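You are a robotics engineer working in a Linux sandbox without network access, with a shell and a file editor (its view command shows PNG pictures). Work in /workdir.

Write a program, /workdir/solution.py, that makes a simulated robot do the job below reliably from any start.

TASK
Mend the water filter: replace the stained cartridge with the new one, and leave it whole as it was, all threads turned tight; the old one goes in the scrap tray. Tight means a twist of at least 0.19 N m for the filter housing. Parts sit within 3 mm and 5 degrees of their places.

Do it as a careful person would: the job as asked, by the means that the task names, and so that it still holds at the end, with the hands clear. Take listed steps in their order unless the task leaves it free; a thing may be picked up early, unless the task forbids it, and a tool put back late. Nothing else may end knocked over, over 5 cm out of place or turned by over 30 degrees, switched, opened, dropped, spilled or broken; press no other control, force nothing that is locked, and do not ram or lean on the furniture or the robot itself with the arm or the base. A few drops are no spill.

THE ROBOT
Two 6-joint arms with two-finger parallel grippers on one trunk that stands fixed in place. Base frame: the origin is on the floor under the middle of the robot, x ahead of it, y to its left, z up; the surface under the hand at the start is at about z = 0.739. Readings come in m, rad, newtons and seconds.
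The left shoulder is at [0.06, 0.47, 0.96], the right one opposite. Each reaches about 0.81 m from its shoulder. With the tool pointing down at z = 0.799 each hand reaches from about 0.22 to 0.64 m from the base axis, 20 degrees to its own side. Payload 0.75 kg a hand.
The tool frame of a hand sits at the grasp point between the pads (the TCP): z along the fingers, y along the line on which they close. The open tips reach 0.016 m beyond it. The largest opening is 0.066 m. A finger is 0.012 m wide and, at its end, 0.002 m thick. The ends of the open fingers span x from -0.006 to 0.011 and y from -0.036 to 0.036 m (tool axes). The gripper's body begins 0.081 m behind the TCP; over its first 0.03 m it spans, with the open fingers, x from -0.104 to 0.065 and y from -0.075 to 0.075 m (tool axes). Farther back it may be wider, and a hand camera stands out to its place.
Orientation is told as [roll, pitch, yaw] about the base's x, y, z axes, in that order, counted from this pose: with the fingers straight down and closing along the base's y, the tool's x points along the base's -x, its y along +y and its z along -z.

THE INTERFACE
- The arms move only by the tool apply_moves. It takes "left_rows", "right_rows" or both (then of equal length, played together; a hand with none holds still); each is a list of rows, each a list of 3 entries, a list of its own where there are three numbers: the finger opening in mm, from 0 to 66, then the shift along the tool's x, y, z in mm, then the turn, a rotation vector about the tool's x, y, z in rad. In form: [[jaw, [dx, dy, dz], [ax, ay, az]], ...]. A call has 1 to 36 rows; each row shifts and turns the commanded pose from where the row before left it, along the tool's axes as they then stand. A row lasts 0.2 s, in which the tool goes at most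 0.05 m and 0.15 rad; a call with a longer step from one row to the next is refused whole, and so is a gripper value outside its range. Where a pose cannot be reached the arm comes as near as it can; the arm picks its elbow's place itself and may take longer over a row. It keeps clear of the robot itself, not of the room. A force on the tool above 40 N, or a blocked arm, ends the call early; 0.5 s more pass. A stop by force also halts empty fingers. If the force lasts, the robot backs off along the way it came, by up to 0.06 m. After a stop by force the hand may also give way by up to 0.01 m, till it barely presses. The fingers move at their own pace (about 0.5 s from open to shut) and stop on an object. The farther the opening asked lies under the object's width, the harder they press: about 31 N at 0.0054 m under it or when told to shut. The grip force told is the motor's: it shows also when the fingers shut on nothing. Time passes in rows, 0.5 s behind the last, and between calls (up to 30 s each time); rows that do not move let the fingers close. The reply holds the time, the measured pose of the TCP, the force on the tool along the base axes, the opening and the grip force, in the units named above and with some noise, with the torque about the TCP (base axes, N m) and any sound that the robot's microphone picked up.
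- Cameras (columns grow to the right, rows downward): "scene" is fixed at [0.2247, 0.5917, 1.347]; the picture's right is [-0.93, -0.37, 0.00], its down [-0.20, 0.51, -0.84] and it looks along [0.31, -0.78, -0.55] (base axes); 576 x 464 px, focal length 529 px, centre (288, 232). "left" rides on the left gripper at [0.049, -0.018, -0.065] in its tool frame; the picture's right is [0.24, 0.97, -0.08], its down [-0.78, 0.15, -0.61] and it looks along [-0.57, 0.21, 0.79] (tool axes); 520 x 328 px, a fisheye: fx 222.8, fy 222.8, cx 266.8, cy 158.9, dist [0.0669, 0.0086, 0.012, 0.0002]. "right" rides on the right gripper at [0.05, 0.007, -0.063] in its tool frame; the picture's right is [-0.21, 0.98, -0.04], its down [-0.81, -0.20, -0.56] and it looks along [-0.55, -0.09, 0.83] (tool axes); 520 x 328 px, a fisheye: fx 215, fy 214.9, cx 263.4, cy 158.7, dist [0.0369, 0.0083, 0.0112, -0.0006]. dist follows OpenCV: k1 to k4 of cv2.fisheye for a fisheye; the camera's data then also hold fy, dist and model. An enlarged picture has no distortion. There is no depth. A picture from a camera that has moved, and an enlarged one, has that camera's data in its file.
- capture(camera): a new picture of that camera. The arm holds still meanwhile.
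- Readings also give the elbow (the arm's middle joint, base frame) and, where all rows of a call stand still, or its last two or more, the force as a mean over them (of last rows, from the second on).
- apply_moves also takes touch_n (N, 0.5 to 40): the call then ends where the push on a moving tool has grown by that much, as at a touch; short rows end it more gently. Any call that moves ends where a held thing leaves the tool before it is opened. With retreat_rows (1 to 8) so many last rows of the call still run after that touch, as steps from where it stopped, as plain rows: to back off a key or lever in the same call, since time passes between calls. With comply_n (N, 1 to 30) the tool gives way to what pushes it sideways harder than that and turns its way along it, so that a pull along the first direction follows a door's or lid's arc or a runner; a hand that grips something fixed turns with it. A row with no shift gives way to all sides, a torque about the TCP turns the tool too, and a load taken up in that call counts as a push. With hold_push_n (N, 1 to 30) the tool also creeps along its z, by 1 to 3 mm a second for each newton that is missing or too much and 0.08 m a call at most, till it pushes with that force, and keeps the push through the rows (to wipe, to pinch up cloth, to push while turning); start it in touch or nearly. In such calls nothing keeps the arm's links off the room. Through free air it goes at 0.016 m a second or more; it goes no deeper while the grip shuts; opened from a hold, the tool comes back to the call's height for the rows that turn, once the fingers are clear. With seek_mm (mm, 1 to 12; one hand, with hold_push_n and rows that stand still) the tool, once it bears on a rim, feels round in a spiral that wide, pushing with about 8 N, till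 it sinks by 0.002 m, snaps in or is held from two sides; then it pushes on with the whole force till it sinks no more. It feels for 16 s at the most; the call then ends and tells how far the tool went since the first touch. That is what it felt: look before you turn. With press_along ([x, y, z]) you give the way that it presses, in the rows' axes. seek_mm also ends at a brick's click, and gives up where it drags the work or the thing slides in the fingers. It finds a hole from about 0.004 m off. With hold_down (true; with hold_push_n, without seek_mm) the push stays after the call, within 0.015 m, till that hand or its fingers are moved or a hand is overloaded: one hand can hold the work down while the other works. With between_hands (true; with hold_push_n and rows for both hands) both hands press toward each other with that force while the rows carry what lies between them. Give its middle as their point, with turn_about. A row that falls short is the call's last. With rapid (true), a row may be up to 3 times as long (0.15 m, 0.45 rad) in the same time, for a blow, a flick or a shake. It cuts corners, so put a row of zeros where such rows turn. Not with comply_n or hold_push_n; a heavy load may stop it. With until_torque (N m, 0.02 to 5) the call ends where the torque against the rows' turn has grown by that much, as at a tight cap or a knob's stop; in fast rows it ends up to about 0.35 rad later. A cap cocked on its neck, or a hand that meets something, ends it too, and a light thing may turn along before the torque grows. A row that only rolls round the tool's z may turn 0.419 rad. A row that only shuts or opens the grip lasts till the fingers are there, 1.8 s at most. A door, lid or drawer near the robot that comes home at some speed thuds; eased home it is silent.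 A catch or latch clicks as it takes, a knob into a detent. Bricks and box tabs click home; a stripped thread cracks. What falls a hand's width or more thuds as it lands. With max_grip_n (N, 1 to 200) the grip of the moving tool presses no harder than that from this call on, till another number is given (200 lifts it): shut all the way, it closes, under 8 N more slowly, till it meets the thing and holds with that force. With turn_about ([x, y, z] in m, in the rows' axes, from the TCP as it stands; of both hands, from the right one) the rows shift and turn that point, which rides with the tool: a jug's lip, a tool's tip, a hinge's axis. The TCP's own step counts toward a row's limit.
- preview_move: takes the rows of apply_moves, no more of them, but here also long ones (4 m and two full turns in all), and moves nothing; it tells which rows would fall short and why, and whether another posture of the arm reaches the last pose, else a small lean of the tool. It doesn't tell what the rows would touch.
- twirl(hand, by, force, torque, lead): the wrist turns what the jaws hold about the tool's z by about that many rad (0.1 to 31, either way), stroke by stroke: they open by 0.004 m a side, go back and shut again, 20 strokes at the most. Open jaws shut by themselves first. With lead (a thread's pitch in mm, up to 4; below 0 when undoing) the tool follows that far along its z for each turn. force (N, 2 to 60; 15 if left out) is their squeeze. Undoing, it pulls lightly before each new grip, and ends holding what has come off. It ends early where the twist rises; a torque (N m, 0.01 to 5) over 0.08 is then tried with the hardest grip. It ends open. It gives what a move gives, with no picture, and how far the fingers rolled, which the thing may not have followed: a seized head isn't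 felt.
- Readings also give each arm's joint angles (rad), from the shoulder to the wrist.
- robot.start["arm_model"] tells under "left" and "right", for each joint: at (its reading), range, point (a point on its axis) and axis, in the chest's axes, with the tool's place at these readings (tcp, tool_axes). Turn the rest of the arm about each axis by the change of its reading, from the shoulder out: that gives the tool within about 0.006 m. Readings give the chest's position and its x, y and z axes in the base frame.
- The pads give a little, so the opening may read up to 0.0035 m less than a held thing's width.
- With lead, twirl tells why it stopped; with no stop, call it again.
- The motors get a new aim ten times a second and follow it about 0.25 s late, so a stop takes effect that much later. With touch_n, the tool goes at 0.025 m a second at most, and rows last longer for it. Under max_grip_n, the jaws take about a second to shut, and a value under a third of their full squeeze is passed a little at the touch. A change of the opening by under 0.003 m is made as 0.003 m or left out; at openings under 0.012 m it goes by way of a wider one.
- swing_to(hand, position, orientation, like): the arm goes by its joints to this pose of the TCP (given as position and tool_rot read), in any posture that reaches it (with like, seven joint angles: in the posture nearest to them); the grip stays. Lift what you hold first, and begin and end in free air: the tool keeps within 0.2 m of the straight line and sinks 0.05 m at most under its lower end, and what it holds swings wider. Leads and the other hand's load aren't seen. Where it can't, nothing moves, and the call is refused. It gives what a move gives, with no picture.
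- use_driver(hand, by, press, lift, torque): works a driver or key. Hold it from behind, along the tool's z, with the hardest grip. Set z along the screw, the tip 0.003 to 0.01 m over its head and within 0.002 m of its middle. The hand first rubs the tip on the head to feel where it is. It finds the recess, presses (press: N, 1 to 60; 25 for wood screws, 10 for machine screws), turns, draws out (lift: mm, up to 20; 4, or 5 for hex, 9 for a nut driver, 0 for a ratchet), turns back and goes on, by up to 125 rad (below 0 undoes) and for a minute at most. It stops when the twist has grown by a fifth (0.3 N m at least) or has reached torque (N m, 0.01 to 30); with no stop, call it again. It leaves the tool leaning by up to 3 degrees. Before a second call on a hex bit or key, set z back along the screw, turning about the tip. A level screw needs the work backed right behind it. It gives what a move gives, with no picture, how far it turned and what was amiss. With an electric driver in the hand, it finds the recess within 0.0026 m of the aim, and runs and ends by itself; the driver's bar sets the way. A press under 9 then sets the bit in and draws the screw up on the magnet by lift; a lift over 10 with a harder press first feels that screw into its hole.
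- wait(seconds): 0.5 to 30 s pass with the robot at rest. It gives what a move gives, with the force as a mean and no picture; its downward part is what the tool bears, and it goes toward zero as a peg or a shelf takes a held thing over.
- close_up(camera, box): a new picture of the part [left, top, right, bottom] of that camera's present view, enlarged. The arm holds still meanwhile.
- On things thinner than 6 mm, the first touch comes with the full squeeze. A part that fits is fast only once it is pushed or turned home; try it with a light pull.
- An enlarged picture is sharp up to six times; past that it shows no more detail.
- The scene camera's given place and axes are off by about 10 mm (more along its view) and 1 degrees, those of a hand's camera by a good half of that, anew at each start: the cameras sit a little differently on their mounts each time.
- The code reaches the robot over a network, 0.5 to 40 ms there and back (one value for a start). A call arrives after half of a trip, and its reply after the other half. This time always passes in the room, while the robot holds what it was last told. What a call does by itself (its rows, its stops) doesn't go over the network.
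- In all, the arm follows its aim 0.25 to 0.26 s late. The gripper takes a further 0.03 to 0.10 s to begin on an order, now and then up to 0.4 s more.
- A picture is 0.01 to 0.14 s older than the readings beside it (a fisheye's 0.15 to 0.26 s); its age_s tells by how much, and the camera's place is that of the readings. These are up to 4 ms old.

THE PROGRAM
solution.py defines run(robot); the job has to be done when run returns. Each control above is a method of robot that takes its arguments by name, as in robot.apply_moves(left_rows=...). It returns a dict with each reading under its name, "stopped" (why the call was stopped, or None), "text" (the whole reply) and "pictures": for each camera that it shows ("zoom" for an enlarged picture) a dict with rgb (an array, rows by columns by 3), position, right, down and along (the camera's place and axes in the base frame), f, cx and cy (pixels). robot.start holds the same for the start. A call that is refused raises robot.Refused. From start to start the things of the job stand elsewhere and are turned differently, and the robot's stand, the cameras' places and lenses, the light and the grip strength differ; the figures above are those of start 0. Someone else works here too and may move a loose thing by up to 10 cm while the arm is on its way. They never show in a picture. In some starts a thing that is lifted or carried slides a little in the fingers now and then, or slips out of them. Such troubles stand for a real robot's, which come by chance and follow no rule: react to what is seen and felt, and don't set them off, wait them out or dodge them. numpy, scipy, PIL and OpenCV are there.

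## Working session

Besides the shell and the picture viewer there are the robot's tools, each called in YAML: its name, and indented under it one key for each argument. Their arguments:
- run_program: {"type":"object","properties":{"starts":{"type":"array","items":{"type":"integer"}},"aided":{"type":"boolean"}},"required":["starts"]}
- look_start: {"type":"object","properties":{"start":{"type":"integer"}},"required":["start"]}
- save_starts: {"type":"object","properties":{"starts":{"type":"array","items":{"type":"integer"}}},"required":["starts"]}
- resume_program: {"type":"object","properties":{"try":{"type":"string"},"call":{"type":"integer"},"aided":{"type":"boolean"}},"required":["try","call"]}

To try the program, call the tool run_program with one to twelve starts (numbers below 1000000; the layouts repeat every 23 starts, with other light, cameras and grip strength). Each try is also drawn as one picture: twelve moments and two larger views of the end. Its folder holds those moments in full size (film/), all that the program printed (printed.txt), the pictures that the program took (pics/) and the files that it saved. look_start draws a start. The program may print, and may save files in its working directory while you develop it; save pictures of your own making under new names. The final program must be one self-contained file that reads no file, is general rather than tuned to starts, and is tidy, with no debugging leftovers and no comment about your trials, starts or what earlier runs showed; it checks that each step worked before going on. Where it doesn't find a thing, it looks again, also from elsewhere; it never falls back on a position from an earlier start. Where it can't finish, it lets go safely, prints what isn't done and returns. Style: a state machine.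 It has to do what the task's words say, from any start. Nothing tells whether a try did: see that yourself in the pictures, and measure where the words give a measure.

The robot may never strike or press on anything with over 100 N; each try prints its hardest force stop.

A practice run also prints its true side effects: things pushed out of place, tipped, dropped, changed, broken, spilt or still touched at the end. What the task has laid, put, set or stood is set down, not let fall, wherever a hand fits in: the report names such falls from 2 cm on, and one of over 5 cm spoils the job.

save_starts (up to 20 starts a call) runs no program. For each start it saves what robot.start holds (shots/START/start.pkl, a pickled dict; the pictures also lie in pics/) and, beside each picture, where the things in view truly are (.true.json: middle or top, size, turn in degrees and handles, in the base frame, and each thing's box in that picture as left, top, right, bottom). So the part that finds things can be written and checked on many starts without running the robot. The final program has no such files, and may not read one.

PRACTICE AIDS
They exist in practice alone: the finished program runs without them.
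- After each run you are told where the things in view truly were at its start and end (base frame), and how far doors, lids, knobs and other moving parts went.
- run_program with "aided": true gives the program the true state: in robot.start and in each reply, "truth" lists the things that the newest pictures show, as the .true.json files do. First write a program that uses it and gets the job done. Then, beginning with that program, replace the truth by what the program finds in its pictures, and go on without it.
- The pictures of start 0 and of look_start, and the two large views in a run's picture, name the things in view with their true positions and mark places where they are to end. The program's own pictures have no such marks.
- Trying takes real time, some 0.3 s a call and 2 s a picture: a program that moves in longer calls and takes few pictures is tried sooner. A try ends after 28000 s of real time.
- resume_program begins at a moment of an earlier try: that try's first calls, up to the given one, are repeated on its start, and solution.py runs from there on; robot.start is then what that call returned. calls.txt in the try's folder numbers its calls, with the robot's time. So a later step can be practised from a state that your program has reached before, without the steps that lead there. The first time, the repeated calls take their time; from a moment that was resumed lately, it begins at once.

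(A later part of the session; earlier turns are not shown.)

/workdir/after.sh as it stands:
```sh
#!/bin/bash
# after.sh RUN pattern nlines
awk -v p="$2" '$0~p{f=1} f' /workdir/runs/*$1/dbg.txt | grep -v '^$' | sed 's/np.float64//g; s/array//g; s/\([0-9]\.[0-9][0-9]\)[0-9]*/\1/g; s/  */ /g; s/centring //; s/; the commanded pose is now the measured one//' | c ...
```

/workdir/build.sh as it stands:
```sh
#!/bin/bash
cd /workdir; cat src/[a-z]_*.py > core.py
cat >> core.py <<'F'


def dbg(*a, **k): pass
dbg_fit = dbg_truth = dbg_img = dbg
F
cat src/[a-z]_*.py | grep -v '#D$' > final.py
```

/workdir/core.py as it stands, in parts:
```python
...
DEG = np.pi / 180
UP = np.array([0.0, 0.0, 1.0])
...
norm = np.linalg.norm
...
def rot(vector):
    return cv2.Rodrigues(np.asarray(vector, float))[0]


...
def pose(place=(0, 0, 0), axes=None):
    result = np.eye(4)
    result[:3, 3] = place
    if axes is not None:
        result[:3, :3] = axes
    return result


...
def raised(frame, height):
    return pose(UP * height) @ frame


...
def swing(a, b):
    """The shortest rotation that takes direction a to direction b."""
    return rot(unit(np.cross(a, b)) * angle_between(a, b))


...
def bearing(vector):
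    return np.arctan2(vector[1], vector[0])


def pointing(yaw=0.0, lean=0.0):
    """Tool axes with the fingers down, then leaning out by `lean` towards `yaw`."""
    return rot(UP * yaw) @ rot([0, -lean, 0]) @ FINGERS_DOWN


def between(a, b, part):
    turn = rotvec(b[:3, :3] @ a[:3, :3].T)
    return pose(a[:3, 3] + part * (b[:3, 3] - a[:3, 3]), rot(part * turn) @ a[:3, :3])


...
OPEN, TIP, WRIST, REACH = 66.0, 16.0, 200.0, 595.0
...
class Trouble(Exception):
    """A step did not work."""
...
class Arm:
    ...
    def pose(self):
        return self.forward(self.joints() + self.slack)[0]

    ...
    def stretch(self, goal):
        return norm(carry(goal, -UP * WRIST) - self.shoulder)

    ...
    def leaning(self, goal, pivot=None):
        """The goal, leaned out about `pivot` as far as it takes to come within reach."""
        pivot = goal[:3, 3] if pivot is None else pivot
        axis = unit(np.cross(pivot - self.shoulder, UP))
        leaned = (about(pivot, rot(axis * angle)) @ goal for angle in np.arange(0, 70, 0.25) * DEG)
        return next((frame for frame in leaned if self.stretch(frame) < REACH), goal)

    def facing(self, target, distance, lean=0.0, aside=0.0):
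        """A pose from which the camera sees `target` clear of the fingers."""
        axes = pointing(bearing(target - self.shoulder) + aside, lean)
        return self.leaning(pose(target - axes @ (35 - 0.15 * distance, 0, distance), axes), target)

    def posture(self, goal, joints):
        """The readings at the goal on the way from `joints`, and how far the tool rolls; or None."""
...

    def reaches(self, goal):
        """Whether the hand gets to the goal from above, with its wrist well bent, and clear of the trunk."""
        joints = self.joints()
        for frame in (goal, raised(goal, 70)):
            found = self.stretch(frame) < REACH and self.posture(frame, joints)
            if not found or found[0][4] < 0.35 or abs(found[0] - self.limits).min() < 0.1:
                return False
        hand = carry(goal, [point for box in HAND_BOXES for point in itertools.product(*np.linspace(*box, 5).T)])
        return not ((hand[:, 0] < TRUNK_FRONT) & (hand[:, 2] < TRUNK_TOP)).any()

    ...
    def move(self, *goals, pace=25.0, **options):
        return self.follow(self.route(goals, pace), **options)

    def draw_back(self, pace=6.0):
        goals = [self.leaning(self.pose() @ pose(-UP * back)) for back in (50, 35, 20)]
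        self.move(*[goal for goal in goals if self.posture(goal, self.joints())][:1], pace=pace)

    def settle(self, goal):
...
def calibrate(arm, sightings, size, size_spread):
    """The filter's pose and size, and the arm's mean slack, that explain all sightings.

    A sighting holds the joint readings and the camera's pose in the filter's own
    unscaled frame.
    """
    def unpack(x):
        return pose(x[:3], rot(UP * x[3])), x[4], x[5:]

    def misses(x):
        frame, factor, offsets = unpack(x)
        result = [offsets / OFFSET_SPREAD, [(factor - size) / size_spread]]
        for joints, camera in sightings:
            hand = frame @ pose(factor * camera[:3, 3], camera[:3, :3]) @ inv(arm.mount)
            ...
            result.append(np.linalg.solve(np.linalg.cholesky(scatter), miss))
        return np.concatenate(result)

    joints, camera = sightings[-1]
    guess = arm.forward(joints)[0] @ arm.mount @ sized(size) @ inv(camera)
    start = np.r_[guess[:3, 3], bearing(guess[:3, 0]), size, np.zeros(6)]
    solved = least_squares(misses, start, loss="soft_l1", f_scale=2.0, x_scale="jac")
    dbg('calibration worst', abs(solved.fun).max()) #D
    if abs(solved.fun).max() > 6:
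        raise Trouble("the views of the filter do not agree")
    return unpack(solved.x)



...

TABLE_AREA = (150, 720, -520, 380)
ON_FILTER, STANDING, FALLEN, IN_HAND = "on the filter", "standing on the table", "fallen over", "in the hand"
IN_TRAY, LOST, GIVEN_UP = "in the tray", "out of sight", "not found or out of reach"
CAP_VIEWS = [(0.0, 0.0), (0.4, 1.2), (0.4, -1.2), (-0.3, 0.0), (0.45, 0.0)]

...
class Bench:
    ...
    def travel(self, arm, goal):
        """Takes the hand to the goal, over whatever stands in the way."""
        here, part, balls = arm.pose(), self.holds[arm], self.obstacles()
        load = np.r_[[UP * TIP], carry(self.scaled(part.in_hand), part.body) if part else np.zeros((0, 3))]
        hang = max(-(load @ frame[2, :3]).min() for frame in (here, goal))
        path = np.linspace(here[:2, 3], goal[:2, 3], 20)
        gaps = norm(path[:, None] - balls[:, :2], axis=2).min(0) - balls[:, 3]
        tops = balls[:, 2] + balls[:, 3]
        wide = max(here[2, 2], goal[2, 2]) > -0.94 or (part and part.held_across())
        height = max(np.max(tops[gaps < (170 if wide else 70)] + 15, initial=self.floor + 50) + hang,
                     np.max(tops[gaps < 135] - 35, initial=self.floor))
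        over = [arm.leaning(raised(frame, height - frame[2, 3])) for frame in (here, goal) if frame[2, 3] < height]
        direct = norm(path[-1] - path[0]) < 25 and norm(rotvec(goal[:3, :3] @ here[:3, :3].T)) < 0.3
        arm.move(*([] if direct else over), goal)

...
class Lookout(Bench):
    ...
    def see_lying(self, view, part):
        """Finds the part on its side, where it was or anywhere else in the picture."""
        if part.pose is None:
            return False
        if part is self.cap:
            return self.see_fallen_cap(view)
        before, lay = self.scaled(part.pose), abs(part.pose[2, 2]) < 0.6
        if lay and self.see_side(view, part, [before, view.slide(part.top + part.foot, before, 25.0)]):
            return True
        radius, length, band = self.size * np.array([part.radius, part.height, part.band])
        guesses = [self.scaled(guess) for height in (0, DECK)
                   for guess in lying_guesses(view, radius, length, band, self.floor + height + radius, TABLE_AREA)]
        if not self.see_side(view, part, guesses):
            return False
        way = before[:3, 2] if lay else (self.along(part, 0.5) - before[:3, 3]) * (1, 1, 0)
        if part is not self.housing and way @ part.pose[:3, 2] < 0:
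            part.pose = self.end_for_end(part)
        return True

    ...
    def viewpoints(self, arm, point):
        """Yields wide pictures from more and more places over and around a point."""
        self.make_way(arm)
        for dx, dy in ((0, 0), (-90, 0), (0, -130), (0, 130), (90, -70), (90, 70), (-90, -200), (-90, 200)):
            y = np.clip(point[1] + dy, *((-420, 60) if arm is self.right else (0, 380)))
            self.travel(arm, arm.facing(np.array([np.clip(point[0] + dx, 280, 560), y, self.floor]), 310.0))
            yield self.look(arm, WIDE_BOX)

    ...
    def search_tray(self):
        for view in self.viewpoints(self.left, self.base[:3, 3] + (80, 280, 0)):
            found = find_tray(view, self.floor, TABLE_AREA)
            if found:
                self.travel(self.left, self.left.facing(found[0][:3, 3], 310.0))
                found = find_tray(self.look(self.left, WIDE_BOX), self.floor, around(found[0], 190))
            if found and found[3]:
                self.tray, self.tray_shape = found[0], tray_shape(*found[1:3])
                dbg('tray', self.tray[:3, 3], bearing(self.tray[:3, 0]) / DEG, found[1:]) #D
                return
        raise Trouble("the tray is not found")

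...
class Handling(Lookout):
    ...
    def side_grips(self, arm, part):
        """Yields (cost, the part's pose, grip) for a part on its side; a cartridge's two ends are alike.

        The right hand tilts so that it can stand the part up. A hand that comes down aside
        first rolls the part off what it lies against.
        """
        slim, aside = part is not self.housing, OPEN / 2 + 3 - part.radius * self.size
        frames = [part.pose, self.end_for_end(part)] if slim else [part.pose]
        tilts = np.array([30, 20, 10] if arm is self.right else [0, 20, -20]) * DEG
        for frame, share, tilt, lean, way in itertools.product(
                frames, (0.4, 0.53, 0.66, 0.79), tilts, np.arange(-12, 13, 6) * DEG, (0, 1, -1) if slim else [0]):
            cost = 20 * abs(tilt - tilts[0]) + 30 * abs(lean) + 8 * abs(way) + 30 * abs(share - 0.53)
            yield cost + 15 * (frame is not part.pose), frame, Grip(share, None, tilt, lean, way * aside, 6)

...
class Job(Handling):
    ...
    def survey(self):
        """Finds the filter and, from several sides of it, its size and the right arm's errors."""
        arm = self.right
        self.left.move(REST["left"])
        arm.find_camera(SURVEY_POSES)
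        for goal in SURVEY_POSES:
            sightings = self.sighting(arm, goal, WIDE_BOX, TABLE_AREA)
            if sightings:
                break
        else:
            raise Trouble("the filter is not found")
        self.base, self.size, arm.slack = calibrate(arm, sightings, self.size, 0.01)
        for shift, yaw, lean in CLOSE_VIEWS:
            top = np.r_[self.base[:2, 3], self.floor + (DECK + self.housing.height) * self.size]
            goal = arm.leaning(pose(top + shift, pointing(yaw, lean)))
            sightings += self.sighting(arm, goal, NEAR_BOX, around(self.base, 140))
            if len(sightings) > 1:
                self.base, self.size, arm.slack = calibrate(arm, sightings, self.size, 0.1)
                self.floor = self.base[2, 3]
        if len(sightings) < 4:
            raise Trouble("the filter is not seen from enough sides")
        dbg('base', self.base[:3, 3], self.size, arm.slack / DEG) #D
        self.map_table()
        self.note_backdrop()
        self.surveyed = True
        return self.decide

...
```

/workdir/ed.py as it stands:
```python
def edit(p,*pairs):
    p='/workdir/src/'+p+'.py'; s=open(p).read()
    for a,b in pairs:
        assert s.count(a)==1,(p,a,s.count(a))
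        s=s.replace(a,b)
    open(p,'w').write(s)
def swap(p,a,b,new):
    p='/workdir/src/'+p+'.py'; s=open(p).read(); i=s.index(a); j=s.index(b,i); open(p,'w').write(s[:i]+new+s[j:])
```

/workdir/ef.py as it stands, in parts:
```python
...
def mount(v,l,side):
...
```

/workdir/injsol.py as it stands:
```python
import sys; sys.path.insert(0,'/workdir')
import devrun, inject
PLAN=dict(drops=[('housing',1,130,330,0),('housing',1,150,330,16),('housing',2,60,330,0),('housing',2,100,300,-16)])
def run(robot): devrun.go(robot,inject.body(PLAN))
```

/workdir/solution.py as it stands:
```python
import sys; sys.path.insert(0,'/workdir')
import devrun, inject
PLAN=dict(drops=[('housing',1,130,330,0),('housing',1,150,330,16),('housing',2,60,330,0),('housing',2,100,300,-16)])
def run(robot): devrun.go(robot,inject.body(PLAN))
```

View /tmp/a.png

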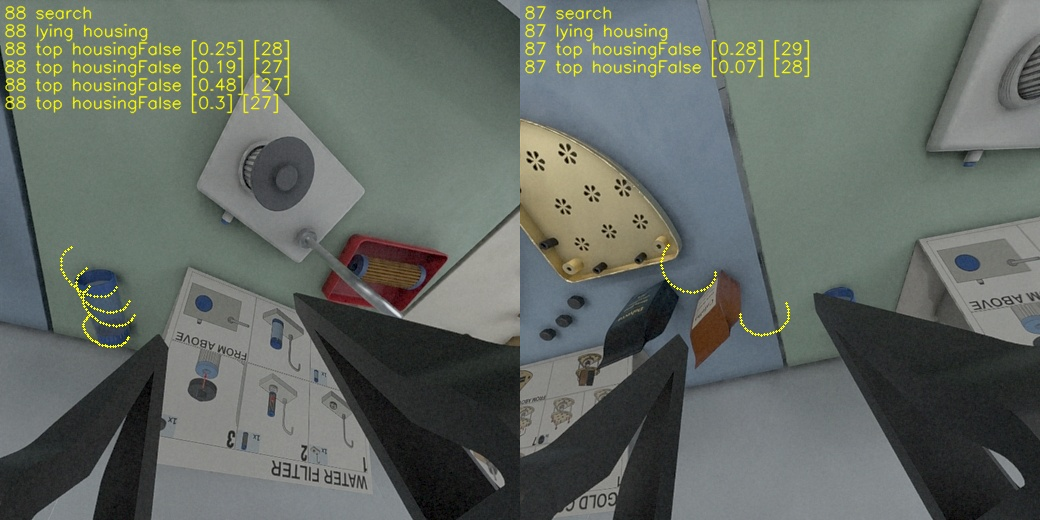

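```bash
cd /workdir && cat > t2.py <<'E'
from ed import *
edit('d_arm',('''    def facing(self, target, distance, lean=0.0, aside=0.0):
        """A pose from which the camera sees `target` clear of the fingers."""
        axes = pointing(bearing(target - self.shoulder) + aside, lean)
        return self.leaning(pose(target - axes @ (35 - 0.15 * distance, 0, distance), axes), target)
''','''    def eased(self, goal):
        """The goal, with the tool leaned out or turned downwards as far as it takes to get there."""
        down, joints = pose(goal[:3, 3], swing(goal[:3, 2], -UP) @ goal[:3, :3]), self.joints()
        for part in np.linspace(0, 1, 11):
            frame = self.leaning(between(goal, down, part))
            if self.is_easy(frame, joints):
                return frame
        return self.leaning(goal)

    def facing(self, target, distance, lean=0.0, aside=0.0):
        """A pose from which the camera sees `target` clear of the fingers."""
        axes = pointing(bearing(target - self.shoulder) + aside, lean)
        eye = np.array([50.0, 0, -64]) if self.mount is None else self.mount[:3, 3] * (1, 0, 1)
        sight = rot([0, 22.5 * DEG, 0]) @ (UP * TIP - eye)
        return self.leaning(pose(target - axes @ (eye + sight * (distance - eye[2]) / sight[2]), axes), target)
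'''),('''    def reaches(self, goal):
        """Whether the hand gets to the goal from above, with its wrist well bent, and clear of the trunk."""
        joints = self.joints()
        for frame in (goal, raised(goal, 70)):
            found = self.stretch(frame) < REACH and self.posture(frame, joints)
            if not found or found[0][4] < 0.35 or abs(found[0] - self.limits).min() < 0.1:
                return False
''','''    def is_easy(self, goal, joints):
        """Whether the tool gets to the goal with its wrist well bent and no joint near its end."""
        found = self.stretch(goal) < REACH and self.posture(goal, joints)
        return bool(found) and found[0][4] > 0.35 and abs(found[0] - self.limits)[:, :5].min() > 0.1

    def reaches(self, goal):
        """Whether the hand gets to the goal from above with ease, and is clear of the trunk there."""
        if not all(self.is_easy(frame, self.joints()) for frame in (goal, raised(goal, 70))):
            return False
'''),
('''        goals = [self.leaning(self.pose() @ pose(-UP * back)) for back in (50, 35, 20)]
        self.move(*[goal for goal in goals if self.posture(goal, self.joints())][:1], pace=pace)
''','''        goals = [self.leaning(self.pose() @ pose(-UP * back)) for back in (50, 42, 35, 28, 20)]
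        self.move(*[goal for goal in goals if self.posture(goal, self.joints())][:1], pace=pace)
'''))
edit('f_cell',('over = [arm.leaning(raised(frame, height','over = [arm.eased(raised(frame, height'),
('TABLE_AREA = (150, 720, -520, 380)','TABLE_AREA, ROLLING_AREA = (150, 720, -520, 380), (130, 830, -600, 480)'),
('self.floor + height + radius, TABLE_AREA)]','self.floor + height + radius, ROLLING_AREA)]'),
('''        for dx, dy in ((0, 0), (-90, 0), (0, -130), (0, 130), (90, -70), (90, 70), (-90, -200), (-90, 200)):
''','''        for dx, dy in SEARCH_STEPS:
'''),('np.clip(point[0] + dx, 280, 560)','np.clip(point[0] + dx, 280, 620)'),
('CAP_VIEWS =','SEARCH_STEPS = [(0, 0), (-90, 0), (0, -130), (0, 130), (90, -70), (90, 70), (-150, -200), (-150, 200), (200, 0),\n                (200, -200)]\nCAP_VIEWS ='),
('''        for view in self.viewpoints(self.left, self.base[:3, 3] + (80, 280, 0)):
''','''        turns = itertools.cycle((0.0, 0.6, -0.6, 1.2))
        for view in self.viewpoints(self.left, self.base[:3, 3] + (80, 280, 0)):
'''),('self.left.facing(found[0][:3, 3], 310.0))','self.left.facing(found[0][:3, 3], 310.0, aside=next(turns)))'))
edit('e_calib',('''    if abs(solved.fun).max() > 6:
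        raise Trouble("the views of the filter do not agree")
    return unpack(solved.x)

''','''    if abs(solved.fun).max() < 3.5:
        return unpack(solved.x)
    if len(sightings) < 3:
        raise Trouble("the views of the filter do not agree")
    del sightings[norm(solved.fun[7:].reshape(-1, 6), axis=1).argmax()]
    return calibrate(arm, sightings, size, size_spread)
'''),('''    unscaled frame.
''','''    unscaled frame. One that disagrees with the others is struck from the list.
'''))
edit('h_job',('''            if len(sightings) > 1:
                self.base, self.size, arm.slack''','''            if len(sightings) > 2:
                self.base, self.size, arm.slack'''))
edit('g_hands',('np.arange(-12, 13, 6) * DEG','np.array([0, 7, -7, 14, -14, 22, -22]) * DEG'))
E
python t2.py; ./build.sh; cp injsol.py solution.py
```

```text
(no output)
```

run_program:
  starts: [140,142,143,144,146,147]
  aided: true

```text
start 140: the program ran to its end; ended at 581 s after 445 calls; force stops 0; side effects: none; picture: runs/030_start140/film.png
truly, at the start (base frame, m): new cartridge middle [0.56, -0.259, 0.79], turned -85.0 degrees; filter housing middle [0.45, -0.116, 0.835], turned -67.0 degrees; stained cartridge middle [0.45, -0.116, 0.823], turned -67.0 degrees; scrap top [0.432, 0.159, 0.741], turned -95.0 degrees; scrap tray middle [0.432, 0.159, 0.755], turned -95.0 degrees; water filter middle [0.434, -0.058, 0.832], turned -67.0 degrees
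truly, at the end (base frame, m): new cartridge middle [0.45, -0.116, 0.823], turned -63.0 degrees; filter housing middle [0.45, -0.116, 0.835], turned 83.0 degrees; stained cartridge middle [0.434, 0.159, 0.76], turned -4.0 degrees; scrap top [0.432, 0.159, 0.741], turned -95.0 degrees; top nut middle [0.378, 0.392, 0.746], turned -107.0 degrees; scrap tray middle [0.432, 0.159, 0.755], turned -95.0 degrees; water filter middle [0.434, -0.058, 0.832], turned -67.0 degrees; crank grip middle [0.428, 0.457, 0.756], turned -120.0 degrees; thrust collar middle [0.354, 0.514, 0.742], turned -145.0 degrees
park: INJECTED drop of housing after 241 mm
The housing is tightened with 0.36 N m.
END True ['in the tray', 'on the filter', 'on the filter', 'on the filter']

start 142: the program ran to its end; ended at 586 s after 441 calls; force stops 0; side effects: none; picture: runs/030_start142/film.png
truly, at the start (base frame, m): new cartridge middle [0.551, -0.317, 0.797], turned -87.0 degrees; filter housing middle [0.43, -0.136, 0.847], turned -104.0 degrees; stained cartridge middle [0.43, -0.136, 0.833], turned -104.0 degrees; scrap top [0.546, 0.155, 0.742], turned -92.0 degrees; water filter middle [0.455, -0.074, 0.843], turned -104.0 degrees; scrap tray middle [0.546, 0.155, 0.756], turned -92.0 degrees; sample bag middle [0.554, -0.589, 0.817]
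truly, at the end (base frame, m): new cartridge middle [0.43, -0.136, 0.833], turned -62.0 degrees; filter housing middle [0.43, -0.136, 0.847], turned 174.0 degrees; stained cartridge middle [0.543, 0.153, 0.764], turned -2.0 degrees; scrap top [0.546, 0.155, 0.742], turned -92.0 degrees; water filter middle [0.455, -0.074, 0.843], turned -104.0 degrees; scrap tray middle [0.546, 0.155, 0.756], turned -92.0 degrees; top nut middle [0.539, 0.444, 0.747], turned -51.0 degrees
fit_housing: INJECTED drop of housing after 159 mm
The housing is tightened with 0.36 N m.
END True ['in the tray', 'on the filter', 'on the filter', 'on the filter']

start 143: the program ran to its end; ended at 668 s after 502 calls; force stops 0; side effects: none; picture: runs/030_start143/film.png
truly, at the start (base frame, m): new cartridge middle [0.459, -0.221, 0.79], turned 56.0 degrees; filter housing middle [0.382, -0.095, 0.839], turned -102.0 degrees; stained cartridge middle [0.382, -0.095, 0.826], turned -102.0 degrees; scrap top [0.443, 0.188, 0.735], turned -79.0 degrees; scrap tray middle [0.443, 0.188, 0.748], turned -79.0 degrees; water filter middle [0.405, -0.033, 0.835], turned -102.0 degrees; sample bag middle [0.568, -0.5, 0.818]; leaflet middle [0.666, 0.066, 0.866], turned -93.0 degrees; sample bag middle [0.55, -0.622, 0.818]
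truly, at the end (base frame, m): new cartridge middle [0.383, -0.095, 0.826], turned 74.0 degrees; filter housing middle [0.383, -0.095, 0.839], turned 58.0 degrees; stained cartridge middle [0.436, 0.184, 0.757], turned 11.0 degrees; scrap top [0.443, 0.188, 0.735], turned -79.0 degrees; scrap tray middle [0.443, 0.188, 0.748], turned -79.0 degrees; water filter middle [0.405, -0.033, 0.835], turned -102.0 degrees; top nut middle [0.324, 0.479, 0.741], turned -67.0 degrees; thrust collar middle [0.321, 0.538, 0.737], turned -76.0 degrees; sample bag middle [0.568, -0.5, 0.818]; crank middle [0.5, 0.487, 0.745], turned -81.0 degrees
fit_housing: INJECTED drop of housing after 122 mm
The housing is tightened with 0.36 N m.
END True ['in the tray', 'on the filter', 'on the filter', 'on the filter']

start 144: the program ran to its end; ended at 440 s after 333 calls; force stops 0; side effects: none; picture: runs/030_start144/film.png
truly, at the start (base frame, m): new cartridge middle [0.42, -0.335, 0.789], turned -47.0 degrees; filter housing middle [0.458, -0.097, 0.834], turned -90.0 degrees; stained cartridge middle [0.458, -0.097, 0.822], turned -90.0 degrees; scrap top [0.62, 0.221, 0.74], turned -95.0 degrees; water filter middle [0.466, -0.037, 0.831], turned -90.0 degrees; scrap tray middle [0.62, 0.221, 0.753], turned -95.0 degrees; leaflet middle [0.7, -0.127, 0.863], turned -76.0 degrees
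truly, at the end (base frame, m): new cartridge middle [0.458, -0.097, 0.822], turned -25.0 degrees; centring cap middle [0.458, -0.096, 0.879], turned -89.0 degrees; filter housing middle [0.543, -0.169, 0.765], turned -36.0 degrees; stained cartridge middle [0.618, 0.216, 0.759], turned -2.0 degrees; scrap top [0.62, 0.221, 0.74], turned -95.0 degrees; water filter middle [0.466, -0.037, 0.831], turned -90.0 degrees; crank grip middle [0.526, 0.47, 0.755], turned -114.0 degrees
fit_housing: INJECTED drop of housing after 117 mm
END False ['in the tray', 'on the filter', 'on the filter', 'not found or out of reach']

start 146: the program ran to its end; ended at 500 s after 378 calls; force stops 0; side effects: wf housing on the floor; picture: runs/030_start146/film.png
truly, at the start (base frame, m): new cartridge middle [0.425, -0.164, 0.782], turned -61.0 degrees; centring cap middle [0.426, -0.069, 0.869], turned -107.0 degrees; filter housing middle [0.426, -0.069, 0.825], turned -107.0 degrees; stained cartridge middle [0.426, -0.069, 0.814], turned -107.0 degrees; scrap top [0.539, 0.22, 0.734], turned -95.0 degrees; water filter middle [0.451, -0.017, 0.822], turned -107.0 degrees; scrap tray middle [0.539, 0.22, 0.748], turned -95.0 degrees; leaflet middle [0.727, 0.033, 0.863], turned -88.0 degrees
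truly, at the end (base frame, m): new cartridge middle [0.426, -0.069, 0.814], turned -54.0 degrees; centring cap middle [0.427, -0.069, 0.869], turned -104.0 degrees; filter housing middle [-0.032, -0.456, 0.019], turned -112.0 degrees; stained cartridge middle [0.538, 0.222, 0.753], turned -5.0 degrees; scrap top [0.539, 0.22, 0.734], turned -95.0 degrees; water filter middle [0.451, -0.017, 0.822], turned -107.0 degrees; scrap tray middle [0.539, 0.22, 0.748], turned -95.0 degrees; top nut middle [0.424, 0.493, 0.74], turned -91.0 degrees
fit_housing: INJECTED drop of housing after 78 mm
END False ['in the tray', 'on the filter', 'on the filter', 'not found or out of reach']

start 147: the program ran to its end; ended at 578 s after 433 calls; force stops 0; side effects: none; picture: runs/030_start147/film.png
truly, at the start (base frame, m): new cartridge middle [0.44, -0.335, 0.794], turned 145.0 degrees; centring cap middle [0.447, -0.127, 0.885], turned -110.0 degrees; filter housing middle [0.447, -0.127, 0.839], turned -110.0 degrees; stained cartridge middle [0.447, -0.127, 0.827], turned -110.0 degrees; scrap top [0.628, 0.116, 0.744], turned -100.0 degrees; water filter middle [0.475, -0.074, 0.836], turned -110.0 degrees; scrap tray middle [0.628, 0.116, 0.757], turned -100.0 degrees; top nut middle [0.543, 0.373, 0.749], turned -124.0 degrees
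truly, at the end (base frame, m): new cartridge middle [0.446, -0.128, 0.827], turned 167.0 degrees; centring cap middle [0.447, -0.127, 0.885], turned -111.0 degrees; filter housing middle [0.446, -0.128, 0.839], turned 116.0 degrees; stained cartridge middle [0.605, 0.125, 0.764], turned -9.0 degrees; scrap top [0.616, 0.122, 0.744], turned -100.0 degrees; water filter middle [0.475, -0.075, 0.836], turned -110.0 degrees; top nut middle [0.543, 0.373, 0.749], turned -124.0 degrees; thrust collar middle [0.48, 0.457, 0.745], turned -79.0 degrees
park: INJECTED drop of housing after 225 mm
The housing is tightened with 0.37 N m.
END True ['in the tray', 'on the filter', 'on the filter', 'on the filter']
```

```bash
cd /workdir && ls && wc -l src/*.py && cat build.sh && cat injsol.py && ./after.sh 030_start144 INJECTED 30
```

```text
__pycache__
after.sh
build.sh
calls.py
core.py
core_old.py
dev.py
devrun.py
devsol.py
ed.py
ef.py
exp.py
final.py
fitbase.py
fitfinger.py
geo.py
inject.py
injsol.py
kin.py
kin2.py
mont.py
off.py
ov.py
pics
rep.py
runs
sfm.py
shots
solution.py
src
src_old
src_v21
src_v25
st_10.pkl
start0
summ.py
t1.py
t2.py
t3.py
tab.py
   85 src/a_geom.py
   83 src/b_shapes.py
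  310 src/c_vision.py
  277 src/d_arm.py
   38 src/e_calib.py
  430 src/f_cell.py
  317 src/g_hands.py
  382 src/h_job.py
 1922 total
#!/bin/bash
cd /workdir; cat src/[a-z]_*.py > core.py
cat >> core.py <<'F'


def dbg(*a, **k): pass
dbg_fit = dbg_truth = dbg_img = dbg
F
cat src/[a-z]_*.py | grep -v '#D$' > final.py
import sys; sys.path.insert(0,'/workdir')
import devrun, inject
PLAN=dict(drops=[('housing',1,130,330,0),('housing',1,150,330,16),('housing',2,60,330,0),('housing',2,100,300,-16)])
def run(robot): devrun.go(robot,inject.body(PLAN))
Trouble INJECTED drop of housing after 117 mm
 true filter housing [0.54, -0.16, 0.76] -36.0 90 [0.73, 0.79]
== recover 426.9
dropped housing foot [ 66.9 -159.15 106.86]
== search 433.0
 pic 76 search NONE
 pic 76 lying housing [1. 1.] [18 19] 
 pic 77 lying housing [1. 1.] [29 48] 
found housing fallen over (([ 550.81, -169.06, 756.03]), ([0.58, 0.81, 0. ]))
== take_fallen 437.0
grips [('right', None)]
== withdraw 437.0
== <lambda> 439.5
```

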